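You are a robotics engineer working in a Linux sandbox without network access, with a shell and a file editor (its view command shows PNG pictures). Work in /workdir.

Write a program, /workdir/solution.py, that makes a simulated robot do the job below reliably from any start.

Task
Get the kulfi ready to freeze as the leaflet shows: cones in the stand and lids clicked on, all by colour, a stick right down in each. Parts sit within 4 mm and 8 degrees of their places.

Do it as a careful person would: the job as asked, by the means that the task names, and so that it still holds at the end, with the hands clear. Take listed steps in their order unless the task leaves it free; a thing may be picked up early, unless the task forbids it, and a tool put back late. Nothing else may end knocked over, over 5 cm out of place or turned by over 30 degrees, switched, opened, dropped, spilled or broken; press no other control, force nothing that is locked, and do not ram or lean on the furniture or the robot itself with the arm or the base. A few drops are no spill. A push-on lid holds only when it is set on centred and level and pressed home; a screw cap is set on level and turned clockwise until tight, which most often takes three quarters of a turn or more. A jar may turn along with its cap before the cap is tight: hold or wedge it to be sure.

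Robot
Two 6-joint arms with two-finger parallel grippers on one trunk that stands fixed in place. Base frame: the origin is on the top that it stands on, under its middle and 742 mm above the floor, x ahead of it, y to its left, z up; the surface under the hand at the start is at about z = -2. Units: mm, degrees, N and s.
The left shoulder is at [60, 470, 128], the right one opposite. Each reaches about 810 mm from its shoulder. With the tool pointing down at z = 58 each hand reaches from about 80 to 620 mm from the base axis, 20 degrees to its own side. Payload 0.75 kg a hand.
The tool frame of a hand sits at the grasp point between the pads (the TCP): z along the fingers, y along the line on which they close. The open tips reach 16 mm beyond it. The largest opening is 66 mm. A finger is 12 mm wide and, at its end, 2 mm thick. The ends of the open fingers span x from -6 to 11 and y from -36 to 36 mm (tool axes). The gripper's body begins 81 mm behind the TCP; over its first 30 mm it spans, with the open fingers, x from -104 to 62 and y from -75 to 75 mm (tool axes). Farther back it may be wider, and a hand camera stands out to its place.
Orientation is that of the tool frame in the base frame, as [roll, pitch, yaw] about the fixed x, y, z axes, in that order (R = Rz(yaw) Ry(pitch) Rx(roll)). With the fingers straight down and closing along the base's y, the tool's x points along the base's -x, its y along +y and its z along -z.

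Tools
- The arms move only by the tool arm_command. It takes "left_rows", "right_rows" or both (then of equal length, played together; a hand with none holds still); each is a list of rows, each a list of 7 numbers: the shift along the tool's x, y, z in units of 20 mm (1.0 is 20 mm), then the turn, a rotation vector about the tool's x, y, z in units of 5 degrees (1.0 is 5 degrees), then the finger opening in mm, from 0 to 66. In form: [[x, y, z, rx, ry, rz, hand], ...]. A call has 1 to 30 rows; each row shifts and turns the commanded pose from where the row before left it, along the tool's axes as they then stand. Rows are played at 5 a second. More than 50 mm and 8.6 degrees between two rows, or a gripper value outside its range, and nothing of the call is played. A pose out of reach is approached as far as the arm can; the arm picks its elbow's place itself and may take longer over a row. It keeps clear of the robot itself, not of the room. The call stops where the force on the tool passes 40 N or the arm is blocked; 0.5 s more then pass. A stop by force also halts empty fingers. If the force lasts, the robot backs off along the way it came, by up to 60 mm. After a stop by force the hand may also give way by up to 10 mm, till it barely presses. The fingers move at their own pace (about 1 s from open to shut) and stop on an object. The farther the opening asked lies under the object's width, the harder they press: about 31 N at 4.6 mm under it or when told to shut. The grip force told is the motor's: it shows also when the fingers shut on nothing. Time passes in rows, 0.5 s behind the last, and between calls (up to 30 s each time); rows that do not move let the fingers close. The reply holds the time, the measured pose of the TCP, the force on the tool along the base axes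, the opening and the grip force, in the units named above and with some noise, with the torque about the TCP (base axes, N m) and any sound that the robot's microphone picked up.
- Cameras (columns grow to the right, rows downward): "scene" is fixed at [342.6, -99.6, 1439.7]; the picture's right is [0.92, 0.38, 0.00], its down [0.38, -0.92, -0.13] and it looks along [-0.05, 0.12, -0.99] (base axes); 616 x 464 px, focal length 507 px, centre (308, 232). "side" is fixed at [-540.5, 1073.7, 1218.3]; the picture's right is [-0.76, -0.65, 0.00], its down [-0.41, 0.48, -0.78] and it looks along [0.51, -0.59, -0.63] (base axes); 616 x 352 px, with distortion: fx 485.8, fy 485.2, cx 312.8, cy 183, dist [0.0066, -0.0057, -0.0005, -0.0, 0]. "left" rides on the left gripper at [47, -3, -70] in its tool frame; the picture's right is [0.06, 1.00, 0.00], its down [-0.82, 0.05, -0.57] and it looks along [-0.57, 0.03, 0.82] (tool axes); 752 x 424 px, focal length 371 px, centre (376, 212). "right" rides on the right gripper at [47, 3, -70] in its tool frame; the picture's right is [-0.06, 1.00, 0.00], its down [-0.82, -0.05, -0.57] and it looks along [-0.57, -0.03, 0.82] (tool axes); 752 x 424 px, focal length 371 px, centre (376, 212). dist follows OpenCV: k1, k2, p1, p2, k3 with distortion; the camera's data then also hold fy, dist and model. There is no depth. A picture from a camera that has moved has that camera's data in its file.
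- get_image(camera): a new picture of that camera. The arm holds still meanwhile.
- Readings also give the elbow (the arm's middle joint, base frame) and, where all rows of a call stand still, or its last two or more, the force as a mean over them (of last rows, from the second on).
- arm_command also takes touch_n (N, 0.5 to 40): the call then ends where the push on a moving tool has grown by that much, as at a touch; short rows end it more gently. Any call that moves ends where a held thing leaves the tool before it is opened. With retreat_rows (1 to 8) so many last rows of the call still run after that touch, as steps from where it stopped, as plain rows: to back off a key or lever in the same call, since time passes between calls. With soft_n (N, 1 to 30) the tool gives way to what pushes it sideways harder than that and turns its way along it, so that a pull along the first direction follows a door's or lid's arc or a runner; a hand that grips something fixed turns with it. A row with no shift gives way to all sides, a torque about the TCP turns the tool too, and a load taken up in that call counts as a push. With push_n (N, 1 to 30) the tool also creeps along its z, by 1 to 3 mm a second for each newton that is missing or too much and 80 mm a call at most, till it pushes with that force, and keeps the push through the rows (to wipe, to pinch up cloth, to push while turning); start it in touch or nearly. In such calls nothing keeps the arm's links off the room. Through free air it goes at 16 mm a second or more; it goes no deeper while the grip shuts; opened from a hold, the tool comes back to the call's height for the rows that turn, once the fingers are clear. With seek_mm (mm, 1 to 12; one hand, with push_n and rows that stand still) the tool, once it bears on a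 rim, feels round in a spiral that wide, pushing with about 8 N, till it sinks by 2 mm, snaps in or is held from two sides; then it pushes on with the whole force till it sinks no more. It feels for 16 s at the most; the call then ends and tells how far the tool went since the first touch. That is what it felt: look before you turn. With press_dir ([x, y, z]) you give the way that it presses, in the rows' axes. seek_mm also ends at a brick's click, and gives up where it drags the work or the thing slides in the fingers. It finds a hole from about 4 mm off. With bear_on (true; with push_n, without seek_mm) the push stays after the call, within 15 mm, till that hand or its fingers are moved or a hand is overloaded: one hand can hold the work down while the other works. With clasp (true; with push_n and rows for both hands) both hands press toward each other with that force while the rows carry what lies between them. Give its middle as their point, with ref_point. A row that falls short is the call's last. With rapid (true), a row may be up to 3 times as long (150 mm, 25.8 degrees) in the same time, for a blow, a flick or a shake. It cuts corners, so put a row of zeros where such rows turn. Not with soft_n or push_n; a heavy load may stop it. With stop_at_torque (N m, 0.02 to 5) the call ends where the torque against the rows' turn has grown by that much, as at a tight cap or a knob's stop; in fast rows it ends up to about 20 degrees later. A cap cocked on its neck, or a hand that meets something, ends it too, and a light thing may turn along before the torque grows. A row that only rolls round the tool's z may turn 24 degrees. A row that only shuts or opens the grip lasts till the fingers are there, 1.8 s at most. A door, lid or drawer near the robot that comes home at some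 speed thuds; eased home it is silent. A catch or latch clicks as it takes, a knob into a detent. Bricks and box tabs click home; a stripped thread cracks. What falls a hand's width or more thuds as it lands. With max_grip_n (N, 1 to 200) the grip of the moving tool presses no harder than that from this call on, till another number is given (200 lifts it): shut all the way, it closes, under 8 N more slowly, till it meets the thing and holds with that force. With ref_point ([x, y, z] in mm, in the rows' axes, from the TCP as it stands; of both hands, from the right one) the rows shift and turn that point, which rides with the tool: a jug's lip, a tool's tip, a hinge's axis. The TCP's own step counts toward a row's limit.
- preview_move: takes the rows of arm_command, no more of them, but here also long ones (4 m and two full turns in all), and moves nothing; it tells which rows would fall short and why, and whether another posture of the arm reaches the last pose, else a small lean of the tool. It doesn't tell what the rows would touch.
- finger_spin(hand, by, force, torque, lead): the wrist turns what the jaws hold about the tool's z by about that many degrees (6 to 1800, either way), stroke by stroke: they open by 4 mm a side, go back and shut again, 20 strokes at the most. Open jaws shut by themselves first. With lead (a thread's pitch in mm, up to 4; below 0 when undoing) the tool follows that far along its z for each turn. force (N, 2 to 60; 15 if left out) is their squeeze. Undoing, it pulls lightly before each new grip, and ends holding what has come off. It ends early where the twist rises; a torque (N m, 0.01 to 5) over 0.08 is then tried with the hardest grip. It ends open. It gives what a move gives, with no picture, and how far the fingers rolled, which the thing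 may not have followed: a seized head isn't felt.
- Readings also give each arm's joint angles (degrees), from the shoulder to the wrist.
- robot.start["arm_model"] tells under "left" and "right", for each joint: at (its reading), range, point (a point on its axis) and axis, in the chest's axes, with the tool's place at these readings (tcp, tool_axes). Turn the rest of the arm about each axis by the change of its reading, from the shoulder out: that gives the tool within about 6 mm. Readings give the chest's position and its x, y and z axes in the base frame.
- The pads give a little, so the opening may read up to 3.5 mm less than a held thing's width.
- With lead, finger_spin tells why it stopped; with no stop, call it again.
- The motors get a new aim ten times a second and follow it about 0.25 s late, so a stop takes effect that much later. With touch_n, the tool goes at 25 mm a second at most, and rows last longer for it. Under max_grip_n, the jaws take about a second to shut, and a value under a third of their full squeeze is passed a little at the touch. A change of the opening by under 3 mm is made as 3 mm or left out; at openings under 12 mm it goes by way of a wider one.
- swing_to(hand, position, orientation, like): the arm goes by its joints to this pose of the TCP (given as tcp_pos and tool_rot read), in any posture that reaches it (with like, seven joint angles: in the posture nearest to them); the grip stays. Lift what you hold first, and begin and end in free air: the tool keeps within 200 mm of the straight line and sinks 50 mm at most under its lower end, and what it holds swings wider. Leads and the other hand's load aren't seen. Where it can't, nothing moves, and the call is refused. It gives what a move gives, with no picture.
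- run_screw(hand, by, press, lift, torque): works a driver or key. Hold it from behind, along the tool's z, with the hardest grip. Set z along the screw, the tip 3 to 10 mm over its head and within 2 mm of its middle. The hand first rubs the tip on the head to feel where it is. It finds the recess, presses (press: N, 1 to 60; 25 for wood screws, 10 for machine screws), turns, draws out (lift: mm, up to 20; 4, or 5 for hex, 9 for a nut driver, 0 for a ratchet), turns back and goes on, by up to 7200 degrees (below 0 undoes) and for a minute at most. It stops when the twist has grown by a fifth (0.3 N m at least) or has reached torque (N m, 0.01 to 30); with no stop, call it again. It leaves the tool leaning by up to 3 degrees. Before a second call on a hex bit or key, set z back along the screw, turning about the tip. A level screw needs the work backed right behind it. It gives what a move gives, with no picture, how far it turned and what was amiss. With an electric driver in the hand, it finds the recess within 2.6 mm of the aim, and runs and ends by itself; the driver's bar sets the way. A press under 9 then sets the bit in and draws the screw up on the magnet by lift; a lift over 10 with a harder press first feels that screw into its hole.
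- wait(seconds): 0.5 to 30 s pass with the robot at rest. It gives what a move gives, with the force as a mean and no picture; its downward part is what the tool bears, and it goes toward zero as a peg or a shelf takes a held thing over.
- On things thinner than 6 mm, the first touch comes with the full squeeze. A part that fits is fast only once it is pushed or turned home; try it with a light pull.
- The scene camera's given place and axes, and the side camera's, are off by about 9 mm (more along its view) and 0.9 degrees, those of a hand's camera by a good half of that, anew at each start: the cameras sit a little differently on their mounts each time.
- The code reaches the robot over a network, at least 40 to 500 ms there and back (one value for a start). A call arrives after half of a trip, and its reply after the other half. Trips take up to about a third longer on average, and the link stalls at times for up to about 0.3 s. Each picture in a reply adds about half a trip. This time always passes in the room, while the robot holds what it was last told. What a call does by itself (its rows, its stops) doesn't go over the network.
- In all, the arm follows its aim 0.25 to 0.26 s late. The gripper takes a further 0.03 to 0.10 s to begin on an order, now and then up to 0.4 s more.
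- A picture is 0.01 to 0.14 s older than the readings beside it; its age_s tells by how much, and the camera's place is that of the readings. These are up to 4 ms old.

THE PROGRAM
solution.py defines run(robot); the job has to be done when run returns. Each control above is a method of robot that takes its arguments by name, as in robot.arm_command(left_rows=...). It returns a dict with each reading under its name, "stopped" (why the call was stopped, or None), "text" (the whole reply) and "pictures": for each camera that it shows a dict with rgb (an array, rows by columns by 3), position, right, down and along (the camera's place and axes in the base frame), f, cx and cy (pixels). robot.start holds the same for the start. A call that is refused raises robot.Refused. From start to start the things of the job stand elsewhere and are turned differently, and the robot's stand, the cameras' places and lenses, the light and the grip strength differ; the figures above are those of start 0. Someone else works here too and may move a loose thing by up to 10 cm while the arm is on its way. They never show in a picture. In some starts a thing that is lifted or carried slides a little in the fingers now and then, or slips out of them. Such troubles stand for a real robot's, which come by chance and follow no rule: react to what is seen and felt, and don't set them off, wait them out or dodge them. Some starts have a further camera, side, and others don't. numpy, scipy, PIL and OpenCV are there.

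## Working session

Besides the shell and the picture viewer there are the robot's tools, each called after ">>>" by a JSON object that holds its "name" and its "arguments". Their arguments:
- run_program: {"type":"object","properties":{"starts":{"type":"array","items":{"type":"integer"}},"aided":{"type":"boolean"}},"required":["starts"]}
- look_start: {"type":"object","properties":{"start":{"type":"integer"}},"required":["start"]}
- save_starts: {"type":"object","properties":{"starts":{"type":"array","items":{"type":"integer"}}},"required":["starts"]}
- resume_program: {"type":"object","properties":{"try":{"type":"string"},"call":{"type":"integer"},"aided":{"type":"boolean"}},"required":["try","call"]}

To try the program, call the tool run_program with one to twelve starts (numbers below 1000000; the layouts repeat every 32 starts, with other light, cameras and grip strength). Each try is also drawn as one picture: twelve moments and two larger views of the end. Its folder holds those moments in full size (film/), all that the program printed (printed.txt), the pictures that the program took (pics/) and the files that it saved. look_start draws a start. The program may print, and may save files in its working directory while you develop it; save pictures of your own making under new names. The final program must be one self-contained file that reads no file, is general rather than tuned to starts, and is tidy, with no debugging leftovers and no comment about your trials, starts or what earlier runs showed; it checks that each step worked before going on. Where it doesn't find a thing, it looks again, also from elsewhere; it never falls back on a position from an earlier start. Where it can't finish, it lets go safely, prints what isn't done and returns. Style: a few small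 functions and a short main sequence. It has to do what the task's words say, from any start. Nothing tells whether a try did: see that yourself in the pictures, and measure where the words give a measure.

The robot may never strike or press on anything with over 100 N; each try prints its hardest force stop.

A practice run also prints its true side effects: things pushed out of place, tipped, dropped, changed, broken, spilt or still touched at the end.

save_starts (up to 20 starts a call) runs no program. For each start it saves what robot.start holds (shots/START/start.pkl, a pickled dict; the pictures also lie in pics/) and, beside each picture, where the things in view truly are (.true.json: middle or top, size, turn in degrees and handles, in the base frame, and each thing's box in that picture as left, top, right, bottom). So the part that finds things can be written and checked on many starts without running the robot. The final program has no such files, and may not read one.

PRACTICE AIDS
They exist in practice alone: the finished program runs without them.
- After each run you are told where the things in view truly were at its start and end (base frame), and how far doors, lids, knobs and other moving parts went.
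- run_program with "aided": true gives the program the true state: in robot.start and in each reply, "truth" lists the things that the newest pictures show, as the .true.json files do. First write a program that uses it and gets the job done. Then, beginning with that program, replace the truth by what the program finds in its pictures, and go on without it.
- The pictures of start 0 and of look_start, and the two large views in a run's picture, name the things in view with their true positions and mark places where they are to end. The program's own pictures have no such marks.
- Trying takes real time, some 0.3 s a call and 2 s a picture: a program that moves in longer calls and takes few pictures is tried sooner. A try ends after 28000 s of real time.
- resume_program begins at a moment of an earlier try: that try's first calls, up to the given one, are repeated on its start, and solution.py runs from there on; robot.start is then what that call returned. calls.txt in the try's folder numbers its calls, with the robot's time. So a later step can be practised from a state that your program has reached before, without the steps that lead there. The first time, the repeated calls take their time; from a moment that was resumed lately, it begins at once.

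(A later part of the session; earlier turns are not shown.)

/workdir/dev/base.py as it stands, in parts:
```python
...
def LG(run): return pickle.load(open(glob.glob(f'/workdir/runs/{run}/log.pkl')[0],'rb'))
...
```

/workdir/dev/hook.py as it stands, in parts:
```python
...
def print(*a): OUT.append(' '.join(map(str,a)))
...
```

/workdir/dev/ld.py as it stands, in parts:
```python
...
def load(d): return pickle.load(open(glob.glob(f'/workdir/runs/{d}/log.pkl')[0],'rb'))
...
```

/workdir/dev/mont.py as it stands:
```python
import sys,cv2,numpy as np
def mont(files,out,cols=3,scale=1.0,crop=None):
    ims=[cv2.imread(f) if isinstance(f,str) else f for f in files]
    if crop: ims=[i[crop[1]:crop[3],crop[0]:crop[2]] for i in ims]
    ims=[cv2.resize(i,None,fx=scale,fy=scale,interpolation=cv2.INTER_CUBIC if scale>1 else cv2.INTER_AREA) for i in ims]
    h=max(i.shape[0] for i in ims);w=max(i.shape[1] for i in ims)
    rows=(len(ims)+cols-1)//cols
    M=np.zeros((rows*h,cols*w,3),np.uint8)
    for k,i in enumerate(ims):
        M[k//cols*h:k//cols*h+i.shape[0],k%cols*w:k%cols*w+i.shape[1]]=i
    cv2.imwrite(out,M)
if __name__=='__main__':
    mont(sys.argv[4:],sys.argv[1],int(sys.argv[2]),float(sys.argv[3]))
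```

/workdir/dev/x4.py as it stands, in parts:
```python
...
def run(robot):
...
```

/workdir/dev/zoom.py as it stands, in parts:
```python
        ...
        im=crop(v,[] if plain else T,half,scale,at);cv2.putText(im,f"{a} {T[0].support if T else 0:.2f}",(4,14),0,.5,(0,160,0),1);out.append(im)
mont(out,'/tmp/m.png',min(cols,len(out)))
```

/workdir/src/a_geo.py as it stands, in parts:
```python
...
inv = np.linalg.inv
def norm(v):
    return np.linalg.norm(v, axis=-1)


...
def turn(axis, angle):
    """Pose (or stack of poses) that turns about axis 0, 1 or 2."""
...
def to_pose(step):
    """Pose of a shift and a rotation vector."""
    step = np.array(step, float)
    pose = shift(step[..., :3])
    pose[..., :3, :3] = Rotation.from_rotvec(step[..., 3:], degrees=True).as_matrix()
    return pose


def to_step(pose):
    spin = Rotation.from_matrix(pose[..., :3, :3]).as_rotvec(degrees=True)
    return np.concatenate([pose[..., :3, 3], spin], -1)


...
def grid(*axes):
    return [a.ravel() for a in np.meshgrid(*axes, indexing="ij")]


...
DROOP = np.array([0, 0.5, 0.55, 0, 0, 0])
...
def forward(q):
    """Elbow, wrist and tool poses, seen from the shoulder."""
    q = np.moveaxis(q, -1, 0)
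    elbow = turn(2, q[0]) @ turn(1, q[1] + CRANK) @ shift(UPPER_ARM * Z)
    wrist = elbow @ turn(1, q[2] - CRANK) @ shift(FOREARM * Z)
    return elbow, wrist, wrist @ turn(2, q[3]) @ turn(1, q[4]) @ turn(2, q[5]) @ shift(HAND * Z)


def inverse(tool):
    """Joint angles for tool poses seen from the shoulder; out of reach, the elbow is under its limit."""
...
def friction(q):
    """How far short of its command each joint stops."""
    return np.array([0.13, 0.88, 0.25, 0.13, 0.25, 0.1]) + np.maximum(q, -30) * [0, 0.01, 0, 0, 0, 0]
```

```bash
cd /workdir && f(){ awk "/\] lid $2/{p=1} p; p&&/done/{exit}" runs/012_start$1/out.txt | tr -s ' ' | sed -E "s/, 'hardest.*|\['hardest.*| \[\]$//" | cut -c1-170 | tail -n +4; }; f 1 pink; f 1 green; f 1 orange; f 12 blue; f 12 pink; f 12 green; f 7 pink
```

```text
 measure lid [241, 243] 0.59 [-0.9 1.2 -0.2] foot [-1. 1.9 -0.2] z 55.6 d[-1.2 -1.5 -0.6] tilt 0/3 rel[-0.1 -0.4 55. ]
 measure cone [241, 243] 0.68 [-2.4 2.8 0.3] foot [-4.4 6.2 0.3] z -46.7 d[-0.8 -2.9 0.3] tilt 0/2 rel[ 1.1 -2.3 -46.5]
 lined [ 73. 45. 43. -4. 90. -134.] [-0.1 -1.3 1.7] 0.4 [-0.6, -0.3, -4.4] 47.5 d[-1.4 -1.4 -0.9] tilt 3/0 rel[ 2.1 -2.2 39. ] 
 off [3.1 2.7 4.3] 0.4 [-6.5, -20.5, -5.9] 47.5 d[-1.6 -1.3 -0.5] tilt 3/0 rel[-2.1 0.5 42. ] 
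 -3 [1.1 0.7 0.3] 0.2 [6.3, 20.8, 5.9] 47.5 d[-1.5 -2.3 -0.5] tilt 3/0 rel[ 1. -1.3 38. ] 
 -8 [ 1.6 -0.1 -10.7] 0.1 [2.2, 8.3, 6.9] 47.5 d[-1.1 -1.5 -0.6] tilt 4/0 rel[ 0.9 -0.3 27. ] 
 F5 [ 1.7 0.3 -11.4] 0.2 [4.4, 15.2, 14.0] 47.5 d[-2.2 -1.9 -0.8] tilt 4/0 rel[ 1. -1.3 26. ] 
 F10 [ 0.2 0.2 -12.5] 0.1 [-1.3, -0.9, 9.5] 47.5 d[-1.7 -1.8 0.2] tilt 2/0 rel[ 1.1 -2.3 26. ] ['heard: snap'
 F15 [ -0.5 -0.1 -12.9] 0.2 [-0.5, 5.0, 15.8] 47.5 d[-2. -1.5 0.7] tilt 2/0 rel[ 1.1 -3.3 26. ] 
 F20 [ -0.5 -0.2 -13. ] 0.2 [0.8, 5.4, 18.3] 47.5 d[-2. -1.4 0.8] tilt 1/0 rel[ 1.1 -3.3 26. ] 
 F0 [ -0.9 -0.7 -12.6] 0.3 [-6.2, -13.4, -4.0] 47.5 d[-1.6 -2. 0.3] tilt 2/0 rel[ 2.1 -3.2 26. ] 
 measure lid [259, 260] 0.76 [ 2.5 -1.4 -0.3] foot [ 2.6 -1.3 -0.3] z 25.4 d[-3. -1.2 -0.4] tilt 0/1 rel[ 2. -1.2 25. ]
[260 532s] done
 measure lid [271, 274] 0.72 [ 0.1 -0.7 1.2] foot [0.6 0.2 1.3] z 59.4 d[-2.3 -0.3 -0.4] tilt 1/5 rel[ 2.8 -0.1 59. ]
 measure cone [271, 274] 0.65 [-1.4 3.4 2.2] foot [-1.9 4.9 2.3] z -44.9 d[-1.9 -4. -0.5] tilt 4/3 rel[ -0. -3.3 -45.5]
 lined [ 65. 47. 39. -3. 97. -85.] [-1.7 -0.4 3.9] 0.3 [-0.4, -0.5, -4.6] 47.2 d[-3. -0.8 -0.8] tilt 4/0 rel[-1. -4.4 43. ] 
 -3 [-0.1 2.2 0.2] 0.5 [-0.5, 0.1, 3.1] 47.2 d[-2.5 -1.3 -0.1] tilt 3/1 rel[-3.1 -2.5 40. ] 
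 -8 [-0.2 1.2 -2.5] 0.8 [2.6, 5.6, 3.0] 46.8 d[-2.4 -0.3 -0.4] tilt 4/1 rel[-3.1 -2.5 37. ] 
 push10 [ 0. 1.2 -6.8] 1.6 [5.5, 9.3, 7.4] 46.8 d[-3.5 -0.2 -0.1] tilt 12/2 rel[-3. -3.5 33. ] 
 push20 [ 0.9 1.5 -11.7] 2.8 [0.4, 0.9, 22.9] 46.4 d[-3.2 -0.2 0.7] tilt 11/3 rel[-3.1 -2.5 29. ] 
 measure lid [286, 287] 0.56 [-1.6 -1.6 3.8] foot [ 0.1 -2. 3.9] z 31.4 d[-3.1 0.3 -2.2] tilt 10/9 rel[-1. -4.4 29. ]
[287 587s] done
 measure lid [327, 330] 0.55 [-1.8 -0.6 0.7] foot [-1.8 -0.4 0.7] z 62.7 d[-0.3 -0.2 0.3] tilt 0/1 rel[-0.5 -1. 63. ]
 measure cone [327, 330] 0.65 [2. 2.7 0.1] foot [2.3 2.7 0.1] z -45.8 d[-3.4 -4.4 -0.7] tilt 0/1 rel[ 1.5 -0.8 -46.5]
 lined [ 59. 27. 76. 1. 77. 118.] [ 0.2 -0.3 1.2] 0.0 [3.0, 5.7, 0.2] 47.5 d[-1. -0.1 -0.4] tilt 0/0 rel[-1.7 2. 40. ] 
 -3 [ 1. 0.7 -0.6] 0.4 [3.0, 3.6, 13.0] 47.5 d[-0.7 -0. -0.6] tilt 0/0 rel[-2.8 2.9 38. ] 
 -8 [ 0.9 1.2 -0.9] 0.7 [2.6, 3.7, 18.1] 47.5 d[-0.6 -0.5 -0.2] tilt 0/1 rel[-2.8 2.9 38. ] 
 push10 [ 0.9 1.2 -0.9] 0.7 [-0.3, -0.1, 15.4] 47.5 d[-0.6 -0.5 -0.2] tilt 0/1 rel[-2.8 2.9 38. ] 
 push20 [ 1.1 2.2 -1.1] 1.2 [2.4, 3.9, 26.7] 47.5 d[-0.7 -0.4 0.9] tilt 1/1 rel[-3.8 2.8 39. ] 
 !! the orange lid isn't where it should be
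 measure lid [342, 343] 0.55 [0. 0. 0.] foot [0. 0. 0.] z 26.7 d[ 30.8 44. -25.7] tilt 154/0 rel[-47.8 30.8 1. ]
[343 702s] done
 measure lid [252, 254] 0.77 [-4.1 2.6 0.9] foot [-3.7 2.4 0.9] z 54.3 d[-3.2 0.2 -0.3] tilt 1/3 rel[ 1.5 -4. 54. ]
 measure cone [252, 254] 0.68 [ 0.3 -10.1 -0.1] foot [ 2.1 -5.2 -0.2] z -46.9 d[-4.1 -1.3 -0.5] tilt 0/2 rel[ 12.4 -0.7 -47.5]
 lined [62. 37. 61. 3. 54. 5.] [ 0.4 -0. 5.4] 0.2 [0.9, 1.6, 3.7] 46.2 d[-2.9 0.3 -0.4] tilt 3/0 rel[11.4 -0.7 43. ]
 -3 [ 0.6 -0.1 -3.1] 0.1 [0.4, 0.9, 4.2] 46.2 d[-3.2 0.4 0.1] tilt 3/0 rel[11.4 -0.7 35. ]
 -8 [-0.3 -0.7 -9.7] 0.3 [0.6, 2.1, 2.7] 46.2 d[-3.3 -0.1 -0.3] tilt 3/0 rel[12.4 -1.7 28. ]
 F5 [ -0.6 -1. -12.3] 0.3 [0.0, -0.2, 9.6] 46.2 d[-2.9 0.2 0.3] tilt 3/0 rel[12.4 -1.7 26. ]
 F10 [ 0.8 -1.7 -12.6] 0.3 [3.3, 5.8, 9.3] 46.2 d[-3.3 -0.1 -0.4] tilt 2/0 rel[13.4 -0.6 25. ] ['heard: snap']
 F15 [ 0.3 -2.7 -12.8] 0.7 [2.7, 4.4, 13.0] 46.2 d[-2.9 -0.2 -0.2] tilt 3/1 rel[14.4 -0.6 25. ]
 F20 [ 0.1 -2.9 -13. ] 0.8 [6.9, 12.2, 20.0] 46.2 d[-3.7 0. -0. ] tilt 4/1 rel[14.4 -1.6 25. ]
 F0 [ 0.7 -1.5 -12.1] 0.3 [0.3, -0.9, 2.2] 46.2 d[-3.2 -0.3 0.1] tilt 4/0 rel[13.4 -0.6 26. ]
 measure lid [267, 268] 0.76 [-0.6 3.2 -0.2] foot [-0.5 3. -0.2] z 25.3 d[-3. 0.1 -0.3] tilt 0/1 rel[ 8.4 -1.8 25. ]
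[268 551s] done
 measure lid [280, 282] 0.67 [-0. 0.6 -0.5] foot [ 0.2 0.7 -0.4] z 54.2 d[-3.3 -0.7 -0.2] tilt 0/1 rel[ 8.1 -5.7 54. ]
 measure cone [280, 282] 0.74 [1.9 1.3 0.5] foot [3.7 0.6 0.5] z -46.5 d[-4.4 -2.7 -0.9] tilt 0/2 rel[ 8. -2.7 -47.5]
 lined [ 68. 42. 48. -3. 85. -152.] [ 0.8 -0.9 2.1] 0.3 [8.2, 18.0, 1.9] 47.6 d[-2.7 -0.9 -0.5] tilt 1/0 rel[ 7.9 -1.7 40. ]
 off [0.2 0.3 1.9] 0.2 [-4.3, -9.6, -1.6] 47.6 d[-3.1 -1. -0.3] tilt 1/0 rel[ 7. -2.7 40. ]
 -3 [ 1.7 1.9 -0.6] 0.6 [1.3, 2.7, 7.7] 47.6 d[-3.6 -0.5 0.2] tilt 2/1 rel[ 4.9 -1.8 38. ]
 -8 [ 3.2 1.9 -4.3] 0.8 [1.3, 2.6, 8.5] 47.6 d[-3.1 -0.4 -0.1] tilt 11/1 rel[ 4.9 0.2 34. ]
 F5 [ 2.5 0.4 -8.2] 0.3 [0.0, 0.0, 9.5] 47.6 d[-2.4 -0. -0.2] tilt 20/0 rel[ 5.9 0.2 30. ]
 F10 [ 2.7 0.5 -8.5] 0.3 [-2.1, -4.7, 13.0] 47.6 d[-2.6 -0.1 0.1] tilt 19/0 rel[ 5.9 0.2 30. ]
 F15 [ 2.5 0.1 -8.6] 0.4 [2.6, 8.0, 21.5] 47.6 d[-2.4 0.2 0.2] tilt 19/0 rel[ 5.9 0.2 30. ]
 F20 [ 1.4 -0.7 -10.4] 0.0 [3.2, 7.0, 24.1] 47.6 d[-2.4 -0. 2. ] tilt 17/0 rel[ 6.9 -0.7 30. ]
 F0 [ 2. -0.5 -10.2] 0.2 [-6.2, -14.7, 0.3] 47.6 d[-2.9 -0.2 1.8] tilt 18/0 rel[ 6.9 -0.7 30. ]
 measure lid [298, 299] 0.44 [2.5 0.3 4.3] foot [ 1.8 -0.5 4.4] z 30.2 d[-3.5 -0. -0.2] tilt 18/6 rel[ 5.9 -0.8 30. ]
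[299 607s] done
 measure lid [311, 313] 0.76 [-1.1 -0.6 -0.1] foot [-1. -0.6 -0.1] z 57.0 d[-2.3 -0.6 -1. ] tilt 1/1 rel[ 3.9 -0.2 56. ]
 measure cone [311, 313] 0.72 [ -4.2 -10. 1.1] foot [-3.6 -8.9 1.1] z -47.1 d[-0.7 -2. -0.4] tilt 0/2 rel[ 12. -4. -47.5]
 lined [50. 43. 51. 26. 88. 89.] [-0.4 -0.5 1.2] 0.2 [6.0, 6.5, 2.2] 46.9 d[-2. -1. -0.1] tilt 2/0 rel[13.1 -5.9 39. ]
 -3 [-0.8 -1.1 -5.5] 0.2 [-2.0, -2.6, 0.2] 46.9 d[-1.6 -0.4 -0.4] tilt 1/0 rel[13.1 -5.9 32. ]
 -8 [ 1.3 0.5 -7.6] 0.3 [-5.0, -7.0, 1.1] 46.9 d[-1.6 0.1 -0.3] tilt 1/0 rel[11. -4. 30.]
 push10 [ 1.4 3.4 -13.1] 1.2 [3.7, 3.7, 12.9] 46.6 d[-1.8 -0.5 0.2] tilt 1/1 rel[ 9. -4.1 25. ] ['heard: snap']
 push20 [ 1.3 4. -13.5] 1.9 [3.2, 0.6, 22.5] 46.6 d[-1.6 -1. 0.6] tilt 1/2 rel[ 9. -4.1 25. ]
 measure lid [323, 324] 0.83 [2.9 1.8 0.6] foot [2.9 1.8 0.6] z 26.0 d[-2.2 -0.2 -1. ] tilt 0/0 rel[10. -3. 25.]
[324 660s] done
 measure lid [206, 209] 0.72 [ 0.3 1. -1.6] foot [ 0.3 1.1 -1.6] z 57.6 d[-2.3 2.7 0.4] tilt 2/0 rel[-0.4 -3.6 58. ]
 measure cone [206, 209] 0.69 [-1.9 1.4 0.7] foot [-2.3 4.6 0.7] z -46.6 d[-1.6 -1. 0.1] tilt 0/2 rel[ 1.7 -2.8 -46.5]
 lined [ 67. 19. 92. -17. 46. -142.] [-0.5 0. 1.8] 0.3 [0.4, 1.2, -3.5] 46.0 d[-3.2 2.1 0.8] tilt 1/0 rel[ 1.8 -5.6 41. ]
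 off [1.8 1.1 2.6] 0.3 [0.2, 2.5, 2.7] 46.0 d[-2.3 2.2 1.1] tilt 2/0 rel[-1.1 -4.4 42. ]
 -3 [ 2.9 1.6 -0.1] 0.6 [0.0, 0.7, 6.2] 46.0 d[-2.4 1.7 0.7] tilt 2/1 rel[-1.8 -3.7 39. ]
 -8 [ 3.1 1.7 -1.9] 1.1 [-0.2, -2.4, 9.6] 46.0 d[-2.5 1.7 1.6] tilt 2/1 rel[-1.8 -3.7 38. ]
 F5 [ 2. -1.3 -10.7] 0.3 [0.2, 0.4, 7.0] 46.0 d[-2.5 2.4 2.4] tilt 10/0 rel[ 0.2 -2.9 30. ]
 F10 [ 1.7 -1.6 -11. ] 0.5 [0.6, 0.7, 11.6] 46.0 d[-2.2 1.8 1.7] tilt 10/0 rel[ 0.9 -2.2 29. ]
 F15 [ 1.3 -2.1 -11.3] 0.6 [6.0, 12.7, 16.2] 46.0 d[-1.8 2.2 2. ] tilt 9/1 rel[ 0.9 -2.2 29. ]
 F20 [ 0.4 -3.3 -13.7] 0.9 [5.8, 12.1, 18.1] 46.4 d[-2. 2.4 2.3] tilt 3/1 rel[ 2.3 -2.1 27. ]
 F0 [ 0.5 -1.4 -13.4] 0.5 [-0.4, -1.3, 3.9] 46.0 d[-2.1 2.5 2. ] tilt 2/0 rel[ 1. -3.6 27. ]
 measure lid [224, 225] 0.8 [ 0.5 -1.4 1.1] foot [ 0.5 -1.5 1.1] z 27.0 d[-2.1 1.6 0. ] tilt 0/1 rel[ 1.7 -2.8 27. ]
[225 420s] done
```

```bash
cd /workdir && cat > dev/s1.py <<'E'
from base import *
R=[]
for f in sorted(glob.glob('/workdir/runs/012_*/log.pkl')):
    L,F=pickle.load(open(f,'rb'))
    for e in L:
        if 'aims' in e and e['where'][-3:-1]==['line_up','slide']:
            n=len(e['aims'])-2;q0=e['q0'];a=e['aims'][-1]+DROOP;fr=friction(e['q']);d=a-q0
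            dq=np.where(np.abs(d)>fr+.06*n,d-np.sign(d)*fr,d/(1+fr/(.06*n)));qt=q0+dq
            M=turn(2,-q0[0])[:3,:3];err=M@(forward(e['q'])[2][:3,3]-forward(qt)[2][:3,3]);mv=M@(forward(qt)[2][:3,3]-forward(q0)[2][:3,3])
            rows=np.array(e['kw'][e['h']+'_rows']);R.append([f[19:-8]+e['h'][0],n,norm(rows[:,:3]).max()*20,mv,err,dq,e['q']-qt,e['aims'][0]+DROOP-q0])
n,big=np.array([r[1:3] for r in R]).T;mv,err,dq,eq,pre=[np.array([r[i] for r in R]) for i in range(3,8)];run=np.array([r[0] for r in R])
for lo,hi in((0,5),(5,10),(10,20),(20,50)):
    for k in(1,2,3):
        s=(big>=lo)&(big<hi)&(np.minimum(n,3)==k)
        if s.sum()>2: print(lo,hi,k,s.sum(),'rms',np.sqrt((err[s]**2).mean(0)),'mean',err[s].mean(0))
for r in np.unique(run):
    s=run==r;print(r,s.sum(),'overshoot',(eq[s]*np.sign(dq[s])).mean(0),'bias',eq[s].mean(0),'std',eq[s].std(0))
import matplotlib;matplotlib.use('Agg');import matplotlib.pyplot as P
fig,ax=P.subplots(2,3,figsize=(14,7))
for j in range(6): a=ax.flat[j];a.scatter(dq[:,j],dq[:,j]+eq[:,j],c=pre[:,j],s=10,cmap='coolwarm');a.set_xlim(-1.5,1.5);a.set_ylim(-1.5,1.5);a.grid();a.set_title(f'q{j+1}')
P.tight_layout();P.savefig('/tmp/m.png',dpi=90)
E
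python dev/s1.py
```

```text
0 5 1 67 rms [0.71 0.68 1.43] mean [ 0.16  0.04 -0.39]
0 5 2 13 rms [1.61 1.18 1.12] mean [ 1.02 -0.23 -0.25]
5 10 1 16 rms [1.41 1.05 4.61] mean [ 0.86  0.43 -3.34]
5 10 2 15 rms [1.8  0.6  3.46] mean [ 1.18  0.04 -2.22]
5 10 3 7 rms [0.9  0.95 1.47] mean [ 0.8   0.13 -0.41]
10 20 1 35 rms [1.22 0.7  4.03] mean [ 0.65  0.14 -2.6 ]
10 20 2 10 rms [2.28 1.07 4.39] mean [ 1.77 -0.06 -1.57]
10 20 3 4 rms [1.94 1.31 4.03] mean [ 1.32  0.94 -3.46]
20 50 1 17 rms [0.67 0.5  2.33] mean [ 0.04 -0.04 -1.13]
20 50 2 4 rms [1.68 0.51 3.45] mean [ 0.41  0.01 -1.81]
tart12l 24 overshoot [-0.04 -0.04  0.02 -0.01  0.12  0.  ] bias [-0.02  0.16 -0.05  0.02 -0.07  0.06] std [0.11 0.38 0.58 0.13 0.37 0.22]
tart12r 42 overshoot [-0.05 -0.14 -0.03 -0.01  0.07 -0.05] bias [ 0.05  0.17 -0.03 -0.04 -0.08  0.04] std [0.1  0.44 0.4  0.2  0.26 0.2 ]
tart1l 19 overshoot [-0.04 -0.02 -0.13  0.04  0.05  0.02] bias [-0.05  0.17 -0.17  0.03 -0.12  0.04] std [0.1  0.18 0.4  0.17 0.19 0.22]
tart1r 32 overshoot [-0.03 -0.05 -0.22  0.04 -0.   -0.01] bias [ 0.03  0.13 -0.06 -0.01 -0.1  -0.03] std [0.1  0.36 0.67 0.2  0.4  0.13]
tart3l 22 overshoot [-0.   -0.05 -0.25 -0.   -0.01 -0.03] bias [-0.01  0.29 -0.14  0.04 -0.05 -0.02] std [0.05 0.32 0.53 0.13 0.3  0.16]
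tart3r 40 overshoot [-0.03 -0.05 -0.16  0.01 -0.04  0.  ] bias [ 0.03  0.25 -0.13 -0.   -0.02 -0.02] std [0.09 0.34 0.46 0.14 0.33 0.14]
tart7l 8 overshoot [-0.06 -0.04  0.23  0.04  0.29 -0.01] bias [-0.06  0.35 -0.06  0.01 -0.06 -0.02] std [0.05 0.52 0.72 0.12 0.55 0.12]
tart7r 4 overshoot [ 0.    0.14 -0.03  0.29  0.05  0.03] bias [ 0.05  0.21 -0.07 -0.11 -0.05 -0.03] std [0.05 0.04 0.19 0.38 0.1  0.33]Traceback (most recent call last):
  File "/workdir/dev/s1.py", line 18, in <module>
    import matplotlib;matplotlib.use('Agg');import matplotlib.pyplot as P
    ^^^^^^^^^^^^^^^^^
ModuleNotFoundError: No module named 'matplotlib'
```

```bash
cd /workdir && python - <<'E'
import sys;sys.path.insert(0,'dev')
from base import *
for run,lo,hi in(('012_start1',238,256),('012_start3',271,283)):
  L,F=LG(run)
  for e in L:
    if lo<=e['n']<=hi and 'aims' in e:
        r=e['r'];print(e['n'],r['clock'],e['h'][0],r['right_tcp_pos'],*([e['q'][1:5]-e['q0'][1:5],'a0',(e['aims'][0]+DROOP-e['q0'])[1:5],'a1',(e['aims'][-1]+DROOP-e['q'])[1:5],len(e['aims'])-1] if e['h']=='right' else []))
E
```

```text
238 493.3 r [269.7, -266.3, 69.5] [-5.66 -3.6   0.35 10.  ] a0 [ 0.46  0.04 -0.07  0.19] a1 [-1.3  -0.66  0.06  0.36] 6
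239 499.5 r [242.2, 65.2, 124.2] [ 43.34 -78.37  -1.18  24.76] a0 [-0.87 -0.25  0.06  0.25] a1 [ 0.2   0.4   0.1  -0.29] 27
240 504.7 l [242.2, 65.2, 124.2]
242 511.7 l [242.1, 65.2, 124.2]
244 513.6 r [239.8, 63.5, 111.5] [ 3.34 -3.82 -1.62  4.05] a0 [ 0.2   0.25  0.1  -0.25] a1 [ 0.73 -0.84  0.09  0.45] 2
245 514.7 r [240.7, 65.3, 110.2] [-0.48  1.18 -0.09 -1.61] a0 [ 0.73 -0.25  0.09  0.25] a1 [-1.59 -0.11  0.44  0.3 ] 2
246 515.9 r [239.6, 65.8, 108.5] [-0.23  0.73  0.33 -0.71] a0 [-1.33 -0.11  0.13  0.25] a1 [-1.43  0.04  0.1   0.2 ] 2
247 517.0 r [240.4, 65.4, 108.6] [-0.05  0.07  0.   -0.03] a0 [-1.33  0.04  0.1   0.2 ] a1 [-1.39 -0.07 -0.08  0.53] 2
248 518.1 r [240.2, 63.5, 108.2] [ 0.04 -0.   -0.13  0.54] a0 [-1.33 -0.07 -0.08  0.25] a1 [-1.44  0.39  0.03 -0.21] 2
249 519.2 r [243.5, 67.3, 110.9] [ 0.73 -1.86  0.35  0.32] a0 [-1.33  0.25  0.03 -0.21] a1 [ 0.36  1.47 -0.12 -0.92] 2
250 520.5 r [241.4, 65.3, 106.9] [-0.8   2.26 -0.15 -1.29] a0 [ 0.36  0.25 -0.12 -0.25] a1 [-1.25  0.74 -0.23 -0.61] 3
251 522.1 r [241.9, 64.6, 95.9] [-0.05  2.19  0.01 -2.01] a0 [-1.25  0.25 -0.13 -0.25] a1 [ 0.83 -0.48 -0.19  0.44] 4
252 523.4 r [242.0, 65.0, 95.2] [ 0.06  0.03  0.07 -0.16] a0 [ 0.83 -0.25 -0.13  0.25] a1 [ 1.38  0.11 -0.16  0.49] 3
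253 524.7 r [240.5, 64.9, 94.1] [-0.1   0.4  -0.07 -0.22] a0 [ 1.38  0.11 -0.16  0.49] a1 [ 2.09  0.11 -0.04  0.78] 3
254 526.0 r [239.8, 64.6, 93.7] [-0.32  0.67 -0.01 -0.49] a0 [ 2.09  0.11 -0.04  0.78] a1 [ 3.02 -0.18  0.01  1.35] 3
255 527.4 r [239.8, 64.5, 93.6] [ 0.05 -0.07  0.07  0.09] a0 [ 3.02 -0.18  0.01  1.35] a1 [ 3.58  0.29 -0.02  1.34] 3
256 528.6 r [239.4, 64.1, 94.0] [ 0.08 -0.23  0.07  0.37] a0 [ 3.58  0.29 -0.02  1.34] a1 [ 1.06 -1.04 -0.26  0.66] 3
271 569.0 r [314.7, -338.5, 68.0] [-6.29 -3.6   0.93 10.42] a0 [ 0.59 -0.01  0.13  0.04] a1 [-0.9  -0.67  0.16  0.12] 6
272 573.3 r [328.4, 16.8, 116.7] [ 46.13 -81.39   1.98  30.14] a0 [-0.85 -0.25  0.13  0.12] a1 [ 0.6  -0.9   0.1   0.37] 18
273 578.3 l [328.4, 16.8, 116.7]
275 585.5 l [328.4, 16.8, 116.7]
277 587.4 r [328.8, 21.2, 109.5] [ 4.38 -6.71 -1.12  4.64] a0 [ 0.6  -0.25  0.1   0.25] a1 [ 0.31  0.2  -0.11  0.26] 2
278 588.5 r [328.9, 20.9, 105.7] [-0.53  1.72  0.08 -1.42] a0 [ 0.31  0.2  -0.11  0.25] a1 [-2.04  0.48  0.01 -0.12] 2
279 589.6 r [329.3, 21.0, 107.7] [-0.98  1.46 -0.12 -1.31] a0 [-1.35  0.25  0.01 -0.12] a1 [-1.14 -0.05 -0.04  0.35] 2
280 590.7 r [329.5, 19.7, 106.8] [ 0.14 -0.11  0.13  0.38] a0 [-1.14 -0.05 -0.04  0.25] a1 [ 1.39 -0.21  0.07  0.27] 2
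281 591.8 r [330.5, 19.4, 103.2] [ 0.48 -0.2  -0.08  0.07] a0 [ 1.35 -0.21  0.07  0.25] a1 [ 1.16 -0.29 -0.11  0.05] 2
282 592.8 r [331.5, 20.5, 102.5] [-0.47  1.02 -0.05 -1.31] a0 [ 1.16 -0.25 -0.11  0.05] a1 [-1.14  0.29  0.11  0.  ] 2
283 594.1 r [332.9, 19.9, 99.0] [ 0.01  0.66 -0.14 -0.67] a0 [-1.14  0.25  0.11  0.  ] a1 [ 1.51  0.65  0.28 -0.31] 3
```

```bash
cd /workdir && python - <<'E'
import sys;sys.path.insert(0,'dev')
from base import *
L,F=LG('011_start3');C=None;out=[]
for e in L:
    if 106<=e['n']<=153:
        if C is None: C=forward(e['q0'])[2]
        for r in e['kw']['right_rows']: C=C@to_pose(np.array(r[:6])*[20,20,20,5,5,5])
        out.append(np.r_[(e['q']-inverse(C))[[0,3,4,5]],to_step(inv(C)@forward(e['q'])[2])[[1,5]]])
out=np.array(out)
for r in out.T: print(' '.join(f'{x:.1f}' for x in r))
E
```

```text
-0.0 -0.0 -0.0 -0.0 -0.0 -0.0 -0.0 -0.0 -0.1 -0.1 -0.1 -0.2 -0.2 -0.2 0.7 0.4 0.3 0.4 0.3 0.4 0.5 0.6 0.6 0.5 0.4 0.4 0.3 0.2 0.4 0.4 0.9 0.8 0.1 0.5 0.4 1.0 0.8 1.6 1.4 2.2 1.7 2.8 1.2 1.8 2.2 1.9 2.0 1.8
0.0 0.0 0.0 0.0 0.0 0.0 -0.0 -0.0 -0.0 0.0 -0.0 -0.0 -0.0 -0.0 -0.3 -0.1 -0.1 0.0 -0.0 -0.1 -0.2 -0.3 -0.3 -0.1 -0.1 -0.1 -0.1 -0.1 -0.2 -0.2 -0.5 -0.5 0.0 -0.3 -0.1 -0.4 -0.1 -0.6 -0.3 -0.8 -0.7 -1.2 -0.6 -0.6 -0.8 -0.7 -0.9 -0.7
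0.0 0.0 0.0 0.0 0.0 0.0 0.0 0.0 -0.0 0.0 0.0 0.0 0.0 0.0 -0.0 -0.0 -0.0 -0.0 -0.0 -0.0 0.0 0.2 0.2 0.2 0.2 0.2 0.2 0.2 0.2 0.2 0.2 0.2 0.2 0.2 0.2 0.2 0.2 0.2 0.2 0.1 0.2 0.1 0.0 0.0 0.1 0.0 0.1 0.2
-0.0 -0.0 -0.1 -0.1 -0.1 -0.1 -0.1 -0.2 -0.3 -0.4 -0.5 -0.6 -0.7 -0.8 0.4 0.2 -0.2 -0.1 -0.4 -0.2 0.1 0.3 0.0 -0.0 -0.2 -0.4 -0.6 -0.8 -0.4 -0.5 0.3 0.1 -0.7 -0.2 -0.3 -0.0 0.1 0.6 0.3 1.3 0.6 1.8 0.1 0.9 1.0 0.7 0.9 0.4
-0.0 -0.0 -0.0 -0.1 -0.1 -0.1 -0.1 -0.1 -0.2 -0.2 -0.3 -0.4 -0.4 -0.5 0.6 0.4 0.2 0.9 0.6 0.6 0.5 0.3 0.1 0.6 0.5 0.3 0.2 0.1 0.0 -0.0 0.1 -0.1 0.2 -0.2 0.1 0.5 1.1 1.3 1.8 2.0 0.7 1.3 -0.1 0.3 0.0 -0.5 -1.3 -1.8
-0.0 -0.0 -0.0 -0.1 -0.1 -0.1 -0.1 -0.1 -0.2 -0.3 -0.3 -0.4 -0.5 -0.5 -0.2 -0.2 -0.5 -0.5 -0.7 -0.6 -0.4 -0.2 -0.5 -0.5 -0.6 -0.7 -0.9 -1.0 -0.7 -0.8 -0.5 -0.6 -0.8 -0.6 -0.7 -0.9 -0.6 -0.9 -1.0 -0.7 -0.9 -0.6 -1.0 -0.7 -1.0 -1.0 -0.9 -1.2
```

```bash
cd /workdir && python - <<'E'
import sys;sys.path.insert(0,'dev')
from base import *
for run in('012_start3','012_start12'):
    L,F=LG(run);C=np.eye(4);out=[]
    for e in L:
        if e['name']=='arm_command' and 'right_rows' in e['kw']:
            if 'push_n' in e['kw']: break
            for r in e['kw']['right_rows']: C=C@to_pose(np.array(r[:6])*[20,20,20,5,5,5])
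            if 'aims' in e: out.append(forward(e['aims'][-1])[2]@inv(C))
    M=np.array([e['q'] for e in L if 'aims' in e and e['h']=='right'][:len(out)]);out=np.array(out);P=forward(M)[2]
    d=to_step(inv(P)@out@inv(out[0])@P);print(run,len(d));print(d[::9].round(1).T)
E
```

```text
012_start3 97
[[ 0.  -3.1  2.2  1.6 -0.8  2.6 -4.   0.9 -2.3 -1.1 -0.7]
 [-0.  -1.5  0.5  0.8  1.3 -1.2  0.1  1.3  0.6 -0.6  1.3]
 [ 0.   3.5 -1.1  1.6 -1.5  0.3  8.5  3.3  8.6  4.4  4.2]
 [ 0.   0.7 -0.1  0.1  0.   0.1 -0.4 -0.9 -0.7 -0.4 -0.6]
 [-0.  -0.3  0.2 -0.1 -0.   0.  -1.   0.5 -0.8 -0.2 -0.1]
 [ 0.   0.2 -0.1 -0.2 -0.2  0.1 -0.1 -0.1 -0.  -0.2 -0.1]]
012_start12 101
[[ 0.  -3.7  2.8  1.1 -8.  -1.   0.7  5.8 -0.6 -2.8 -1.  -4. ]
 [-0.  -0.4  1.2 -1.   1.6  1.2  3.1 -0.6  0.   0.4  1.3 -1.1]
 [ 0.   2.9 -1.2  2.  -6.8 -6.6  0.6  6.9 -0.1  7.1  3.9  9.2]
 [ 0.   0.2 -0.2  0.4  0.9  0.9 -0.2  0.3  0.3 -0.5 -0.2  0.8]
 [ 0.  -0.3  0.1 -0.  -0.7  0.3 -0.1  0.9 -0.1 -0.6  0.3 -0.3]
 [ 0.   0.  -0.4  0.1 -0.7 -0.5 -0.3 -0.3 -0.3  0.2 -0.3  0.2]]
```

```bash
cd /workdir && cat > dev/s2.py <<'E'
from base import *
from scipy.optimize import least_squares
def load(run,h):
    L,F=LG(run);C=np.eye(4);E=[]
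    for e in L:
        if e['name']=='arm_command' and h+'_rows' in e['kw']:
            if 'push_n' in e['kw'] or e['r']['stopped'] or 'out of reach' in e['r']['text']: break
            Cs=[C]
            for r in e['kw'][h+'_rows']: C=C@to_pose(np.array(r[:6])*[20,20,20,5,5,5]);Cs.append(C)
            if 'aims' in e: E.append(dict(e,Cs=np.array(Cs)))
    A=np.array([forward(e['aims'][-1])[2] for e in E]);B=np.array([e['Cs'][-1] for e in E]);C0=A[0]@inv(B[0])
    x=least_squares(lambda x:(to_step(inv(A)@C0@to_pose(x)@B)/[3,1,3,.3,.3,.3]).ravel(),np.zeros(6)).x
    for e in E: e['A']=inverse(C0@to_pose(x)@e['Cs'])
    return E
if __name__=='__main__':
    E=load('012_start1','right')
    for e in E:
        if 234<=e['n']<=251 or 268<=e['n']<=282: print(e['n'],e['where'][-2][:5],'q',e['q'][1:3].round(),'dA',(e['A'][-1]-e['A'][0]).clip(-9,9),'dq',(e['q']-e['q0']).clip(-9,9),'A-q',e['A'][-1]-e['q'])
E
python dev/s2.py | tr -s ' '
```

```text
(no output)
```

```bash
cd /workdir && sed -i "s/E=load('012_start1','right')/E=load('012_start3','right')/; s/if 234<=e\['n'\]<=251 or 268<=e\['n'\]<=282/if 237<=e['n']<=254 or 265<=e['n']<=282 or 300<e['n']/" dev/s2.py && python dev/s2.py | tr -s ' ' | sed 's/ 0\./ ./g; s/-0\./-./g'
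```

```text
237 trave q [ 12. 107.] dA [ 9. 9. -7.63 1.54 -9. -3.15] dq [ 9. 9. -7.62 1.3 -9. -2.63] A-q [ .23 .56 -.68 -.01 -.2 -.01]
239 slide q [ 13. 112.] dA [ .53 .97 5.32 -.22 -5.88 .5 ] dq [ .62 .89 4.72 -.18 -5.92 .33] A-q [ .13 .63 -.09 -.05 -.17 .16]
240 slide q [ 14. 115.] dA [-.31 1.07 3.44 .04 -3.91 .21] dq [ .07 1.01 3.52 -.08 -4.02 .55] A-q [-.24 .69 -.16 .07 -.05 -.18]
241 slide q [ 15. 116.] dA [-.25 .22 1.07 .06 -1.57 -.32] dq [-.36 .22 1.12 .02 -1.65 -.42] A-q [-.14 .69 -.21 .1 .02 -.08]
242 grip q [ 15. 116.] dA [0. . . . . .] dq [ . .06 -.03 . .07 . ] A-q [-.14 .63 -.18 .1 -.05 -.08]
243 slide q [ 9. 113.] dA [-.04 -7.18 -3.72 -.02 9. -.31] dq [ . -5.3 -3.05 .01 9. -.03] A-q [-.18 -1.25 -.86 .08 .11 -.36]
245 trave q [43. 47.] dA [0. . . . . .] dq [ 9. 9. -9. -6.84 -8.22 -9. ] A-q [ .01 .1 -.86 .03 -.36 -.46]
250 slide q [45. 45.] dA [ 1.2 2.08 -1.76 -3.33 1.85 1.72] dq [ 1.08 1.97 -1.66 -3.11 1.39 1.27] A-q [ .13 .22 -.96 -.19 .1 -.02]
251 slide q [45. 46.] dA [ .07 -2.66 1.55 -.28 -1.64 .47] dq [ .07 -.08 .32 -.36 -.84 .41] A-q [ .14 -2.36 .26 -.11 -.71 .04]
252 slide q [45. 47.] dA [-.11 -.64 1.36 .14 -1. .21] dq [ .02 -.27 1.31 .03 -1.08 .19] A-q [ .01 -2.73 .31 .01 -.63 .06]
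253 slide q [44. 48.] dA [-.03 -.28 1.22 -.29 -1.23 .3 ] dq [ .02 -.34 1.36 -.26 -1.36 .19] A-q [-.04 -2.68 .17 -.02 -.49 .17]
254 slide q [44. 50.] dA [-.01 2.78 .73 .16 -.84 .3 ] dq [ .04 -.06 1.64 -.09 -1.44 .43] A-q [-.09 .16 -.74 .23 .11 .04]
265 trave q [ -5. 124.] dA [-9. -9. 9. 5.96 -9. 9. ] dq [-9. -9. 9. 5.87 -9. 9. ] A-q [-.39 -1.1 .05 .18 -.47 -.03]
267 slide q [ -1. 127.] dA [-.83 5.32 3.17 -.87 -6.52 .39] dq [-.92 3.45 3.19 -.6 -6.56 .19] A-q [-.3 .76 .04 -.09 -.42 .18]
268 slide q [ 2. 129.] dA [-.36 3.44 1.56 -.69 -4.17 .5 ] dq [-.62 3.41 1.83 -.4 -4.55 .22] A-q [-.04 .78 -.24 -.38 -.04 .46]
269 slide q [ 4. 129.] dA [ .17 1.13 .55 -.48 -1.67 .42] dq [-.02 1.44 .09 -.52 -1.13 .44] A-q [ .15 .47 .22 -.34 -.57 .44]
270 grip q [ 4. 129.] dA [0. . . . . .] dq [ .06 -.05 .26 -.26 -.29 .46] A-q [ .09 .52 -.04 -.08 -.29 -.02]
271 slide q [ -3. 126.] dA [-.1 -7.86 -4.25 1. 9. -1.68] dq [ .01 -6.29 -3.6 .93 9. -1.67] A-q [-.02 -1.05 -.68 -.01 -.14 -.02]
272 trave q [44. 44.] dA [ 9. 9. -9. 2.08 9. -9. ] dq [ 9. 9. -9. 1.98 9. -9. ] A-q [ . .18 -1. .09 .03 -.1 ]
277 slide q [48. 38.] dA [ .62 4.13 -6.35 -1.33 4.7 -.5 ] dq [ .56 4.38 -6.71 -1.12 4.64 -.29] A-q [ .05 -.06 -.64 -.12 .09 -.3 ]
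278 slide q [47. 39.] dA [-.26 -2.93 2.09 .21 -1.84 -.01] dq [-.05 -.53 1.72 .08 -1.42 -.24] A-q [-.16 -2.46 -.27 .01 -.33 -.07]
279 slide q [46. 41.] dA [-.07 -.77 1.17 -.17 -.84 .29] dq [ .01 -.98 1.46 -.12 -1.31 .28] A-q [-.24 -2.25 -.57 -.04 .14 -.07]
280 slide q [47. 41.] dA [-.08 2.69 -.3 .23 .41 -.03] dq [-.13 .14 -.11 .13 .38 -.14] A-q [-.19 .3 -.76 .06 .17 .04]
281 slide q [47. 40.] dA [-.14 .29 -.27 -.25 -.13 -.03] dq [-.08 .48 -.2 -.08 .07 -.07] A-q [-.25 .11 -.84 -.11 -.02 .08]
282 slide q [47. 41.] dA [ .1 -2.78 1.58 .17 -1.37 .2 ] dq [-.02 -.47 1.02 -.05 -1.31 .26] A-q [-.13 -2.2 -.27 .11 -.09 .02]
301 trave q [43. 44.] dA [ 9. 9. -9. -1.56 9. -9. ] dq [ 9. 9. -9. -1.9 9. -9. ] A-q [ .13 .38 -1.16 .17 .14 -.39]
307 slide q [45. 43.] dA [-.18 1.69 -1.62 1.19 1.62 -.6 ] dq [ .05 1.73 -1.66 1.09 1.38 -.8 ] A-q [-.1 .34 -1.12 .28 .38 -.2 ]
308 slide q [45. 44.] dA [-.11 -2.74 1.83 .14 -1.7 .31] dq [-.05 -.1 .76 .4 -.98 .02] A-q [-.17 -2.3 -.05 .02 -.34 .08]
309 slide q [44. 45.] dA [-.05 -.46 1.42 -.27 -.99 .35] dq [-.02 -.44 1.45 -.17 -1.12 .13] A-q [-.19 -2.32 -.07 -.08 -.21 .3 ]
310 slide q [44. 45.] dA [ .02 .6 .2 -.1 -.19 .24] dq [-.03 -.07 .45 .03 -.36 .3 ] A-q [-.15 -1.65 -.32 -.2 -.04 .24]
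311 slide q [44. 47.] dA [ .07 1.1 1.15 -.12 -1.14 .04] dq [-.01 -.17 1.09 -.32 -1.15 .42] A-q [-.06 -.38 -.26 . -.03 -.14]
312 slide q [44. 47.] dA [ .02 .93 .91 .26 -.93 -.29] dq [ .03 .6 .31 -.05 -.57 -.2 ] A-q [-.07 -.05 .33 .32 -.39 -.23]
```

```bash
cd /workdir && cat > dev/s3.py <<'E'
from s2 import *
def torque(q):
    a=np.radians(q.T);sin,cos=np.sin(a[1]+a[2]),np.cos(a[1]+a[2]);el=3.5*sin+.7*(cos*np.cos(a[3])*np.sin(a[4])+sin*np.cos(a[4]))
    return np.stack([0*sin,el+5.9*np.sin(a[1]+.2),el,-.7*sin*np.sin(a[3])*np.sin(a[4]),.7*(cos*np.sin(a[4])+sin*np.cos(a[3])*np.cos(a[4])),0*sin],-1)
for run in('012_start3','012_start12','012_start7','012_start1','011_start0'):
  for h in('left','right'):
    E=load(run,h);Q=np.array([e['q'] for e in E]);dq=Q-np.array([e['q0'] for e in E]);B=np.array([e['Cs'][-1] for e in E]);T=torque(Q)
    last=np.array([e['A'][-1]-e['A'][max(0,len(e['A'])-5)] for e in E]);s=np.sign(last);sl=np.array([len(e['A'])<9 for e in E])[:,None]
    ok=np.where(sl,dq*s>.2,np.abs(last)>[1,3.5,1.5,1,1,1]);C0=forward(E[0]['q0'])[2]
    def res(x,full=False):
        A=inverse(C0@to_pose(x)@B);R=[];P=[]
        for j in range(6):
            M=np.c_[s[:,j],s[:,j]*np.abs(T[:,j])*(j==1),-T[:,j]][ok[:,j]];y=(A-Q)[ok[:,j],j];p=np.linalg.lstsq(M,y,rcond=None)[0];R.append(y-M@p);P.append(p)
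        return (np.array(P),np.array([r.std() for r in R])) if full else np.concatenate(R)
    x=least_squares(res,np.zeros(6),loss='soft_l1',f_scale=.3).x;P,sd=res(x,True)
    print(run[4:],h[0],len(E),'A0-q0',inverse(C0@to_pose(x))-E[0]['q0'],'fr',P[:,0],P[1,1].round(3),'sag',P[1:5,2].round(2),'sd',sd)
E
python dev/s3.py | tr -s ' ' | sed 's/ 0\./ ./g; s/-0\./-./g'
```

```text
start3 l 136 A0-q0 [-.03 -.77 -.51 -.05 .04 -.08] fr [0.12 .41 .51 .14 .22 .15] .102 sag [0.19 .09 .5 .22] sd [0.21 .19 .31 .18 .2 .32]
start3 r 97 A0-q0 [-.05 -.84 -.31 .01 -.01 -.03] fr [0.18 .64 .46 .13 .26 .15] .075 sag [0.19 .13 .9 .1 ] sd [0.19 .13 .36 .14 .3 .21]
start12 l 134 A0-q0 [-.07 -.86 -.46 .08 .18 -.15] fr [0.17 .34 .41 .15 .14 .18] .126 sag [0.21 .09 .51 .34] sd [0.26 .23 .36 .16 .29 .32]
start12 r 101 A0-q0 [ .05 -.91 .01 -.08 -.1 -.01] fr [0.2 .7 .3 .14 .15 .2 ] .073 sag [0.21 .05 .67 .44] sd [0.24 .16 .25 .18 .29 .3 ]
start7 l 44 A0-q0 [-.03 -.94 -.46 .08 .07 .07] fr [0.13 .3 .4 .2 .26 .15] .127 sag [0.19 .06 .27 .86] sd [0.12 .22 .42 .16 .29 .25]
start7 r 80 A0-q0 [-.11 -.69 -.16 .02 -.04 -.03] fr [0.14 .61 .37 .14 .19 .15] .08 sag [0.21 .09 .7 .07] sd [0.19 .18 .2 .18 .19 .19]
start1 l 123 A0-q0 [-.02 -.64 -.91 .06 .35 .03] fr [0.12 .58 .4 .17 .22 .19] .077 sag [ .2 .1 .87 -.07] sd [0.53 .29 .38 .27 .26 .59]
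start1 r 45 A0-q0 [-.09 -.77 -.3 .04 -.01 -.2 ] fr [0.12 .71 .42 .23 .18 .15] .065 sag [0.21 .08 .52 .72] sd [0.35 .2 .29 .24 .18 .37]
start0 l 24 A0-q0 [-.06 -.86 -.45 .07 .07 . ] fr [0.18 .78 .26 .1 .17 .21] .039 sag [0.16 .12 .43 .31] sd [0.16 .13 .31 .17 .21 .28]
start0 r 73 A0-q0 [-.03 -.74 -.45 .09 .07 . ] fr [0.07 .57 .29 .14 .2 .25] .082 sag [0.2 .12 .69 .37] sd [0.39 .14 .27 .21 .32 .34]
```

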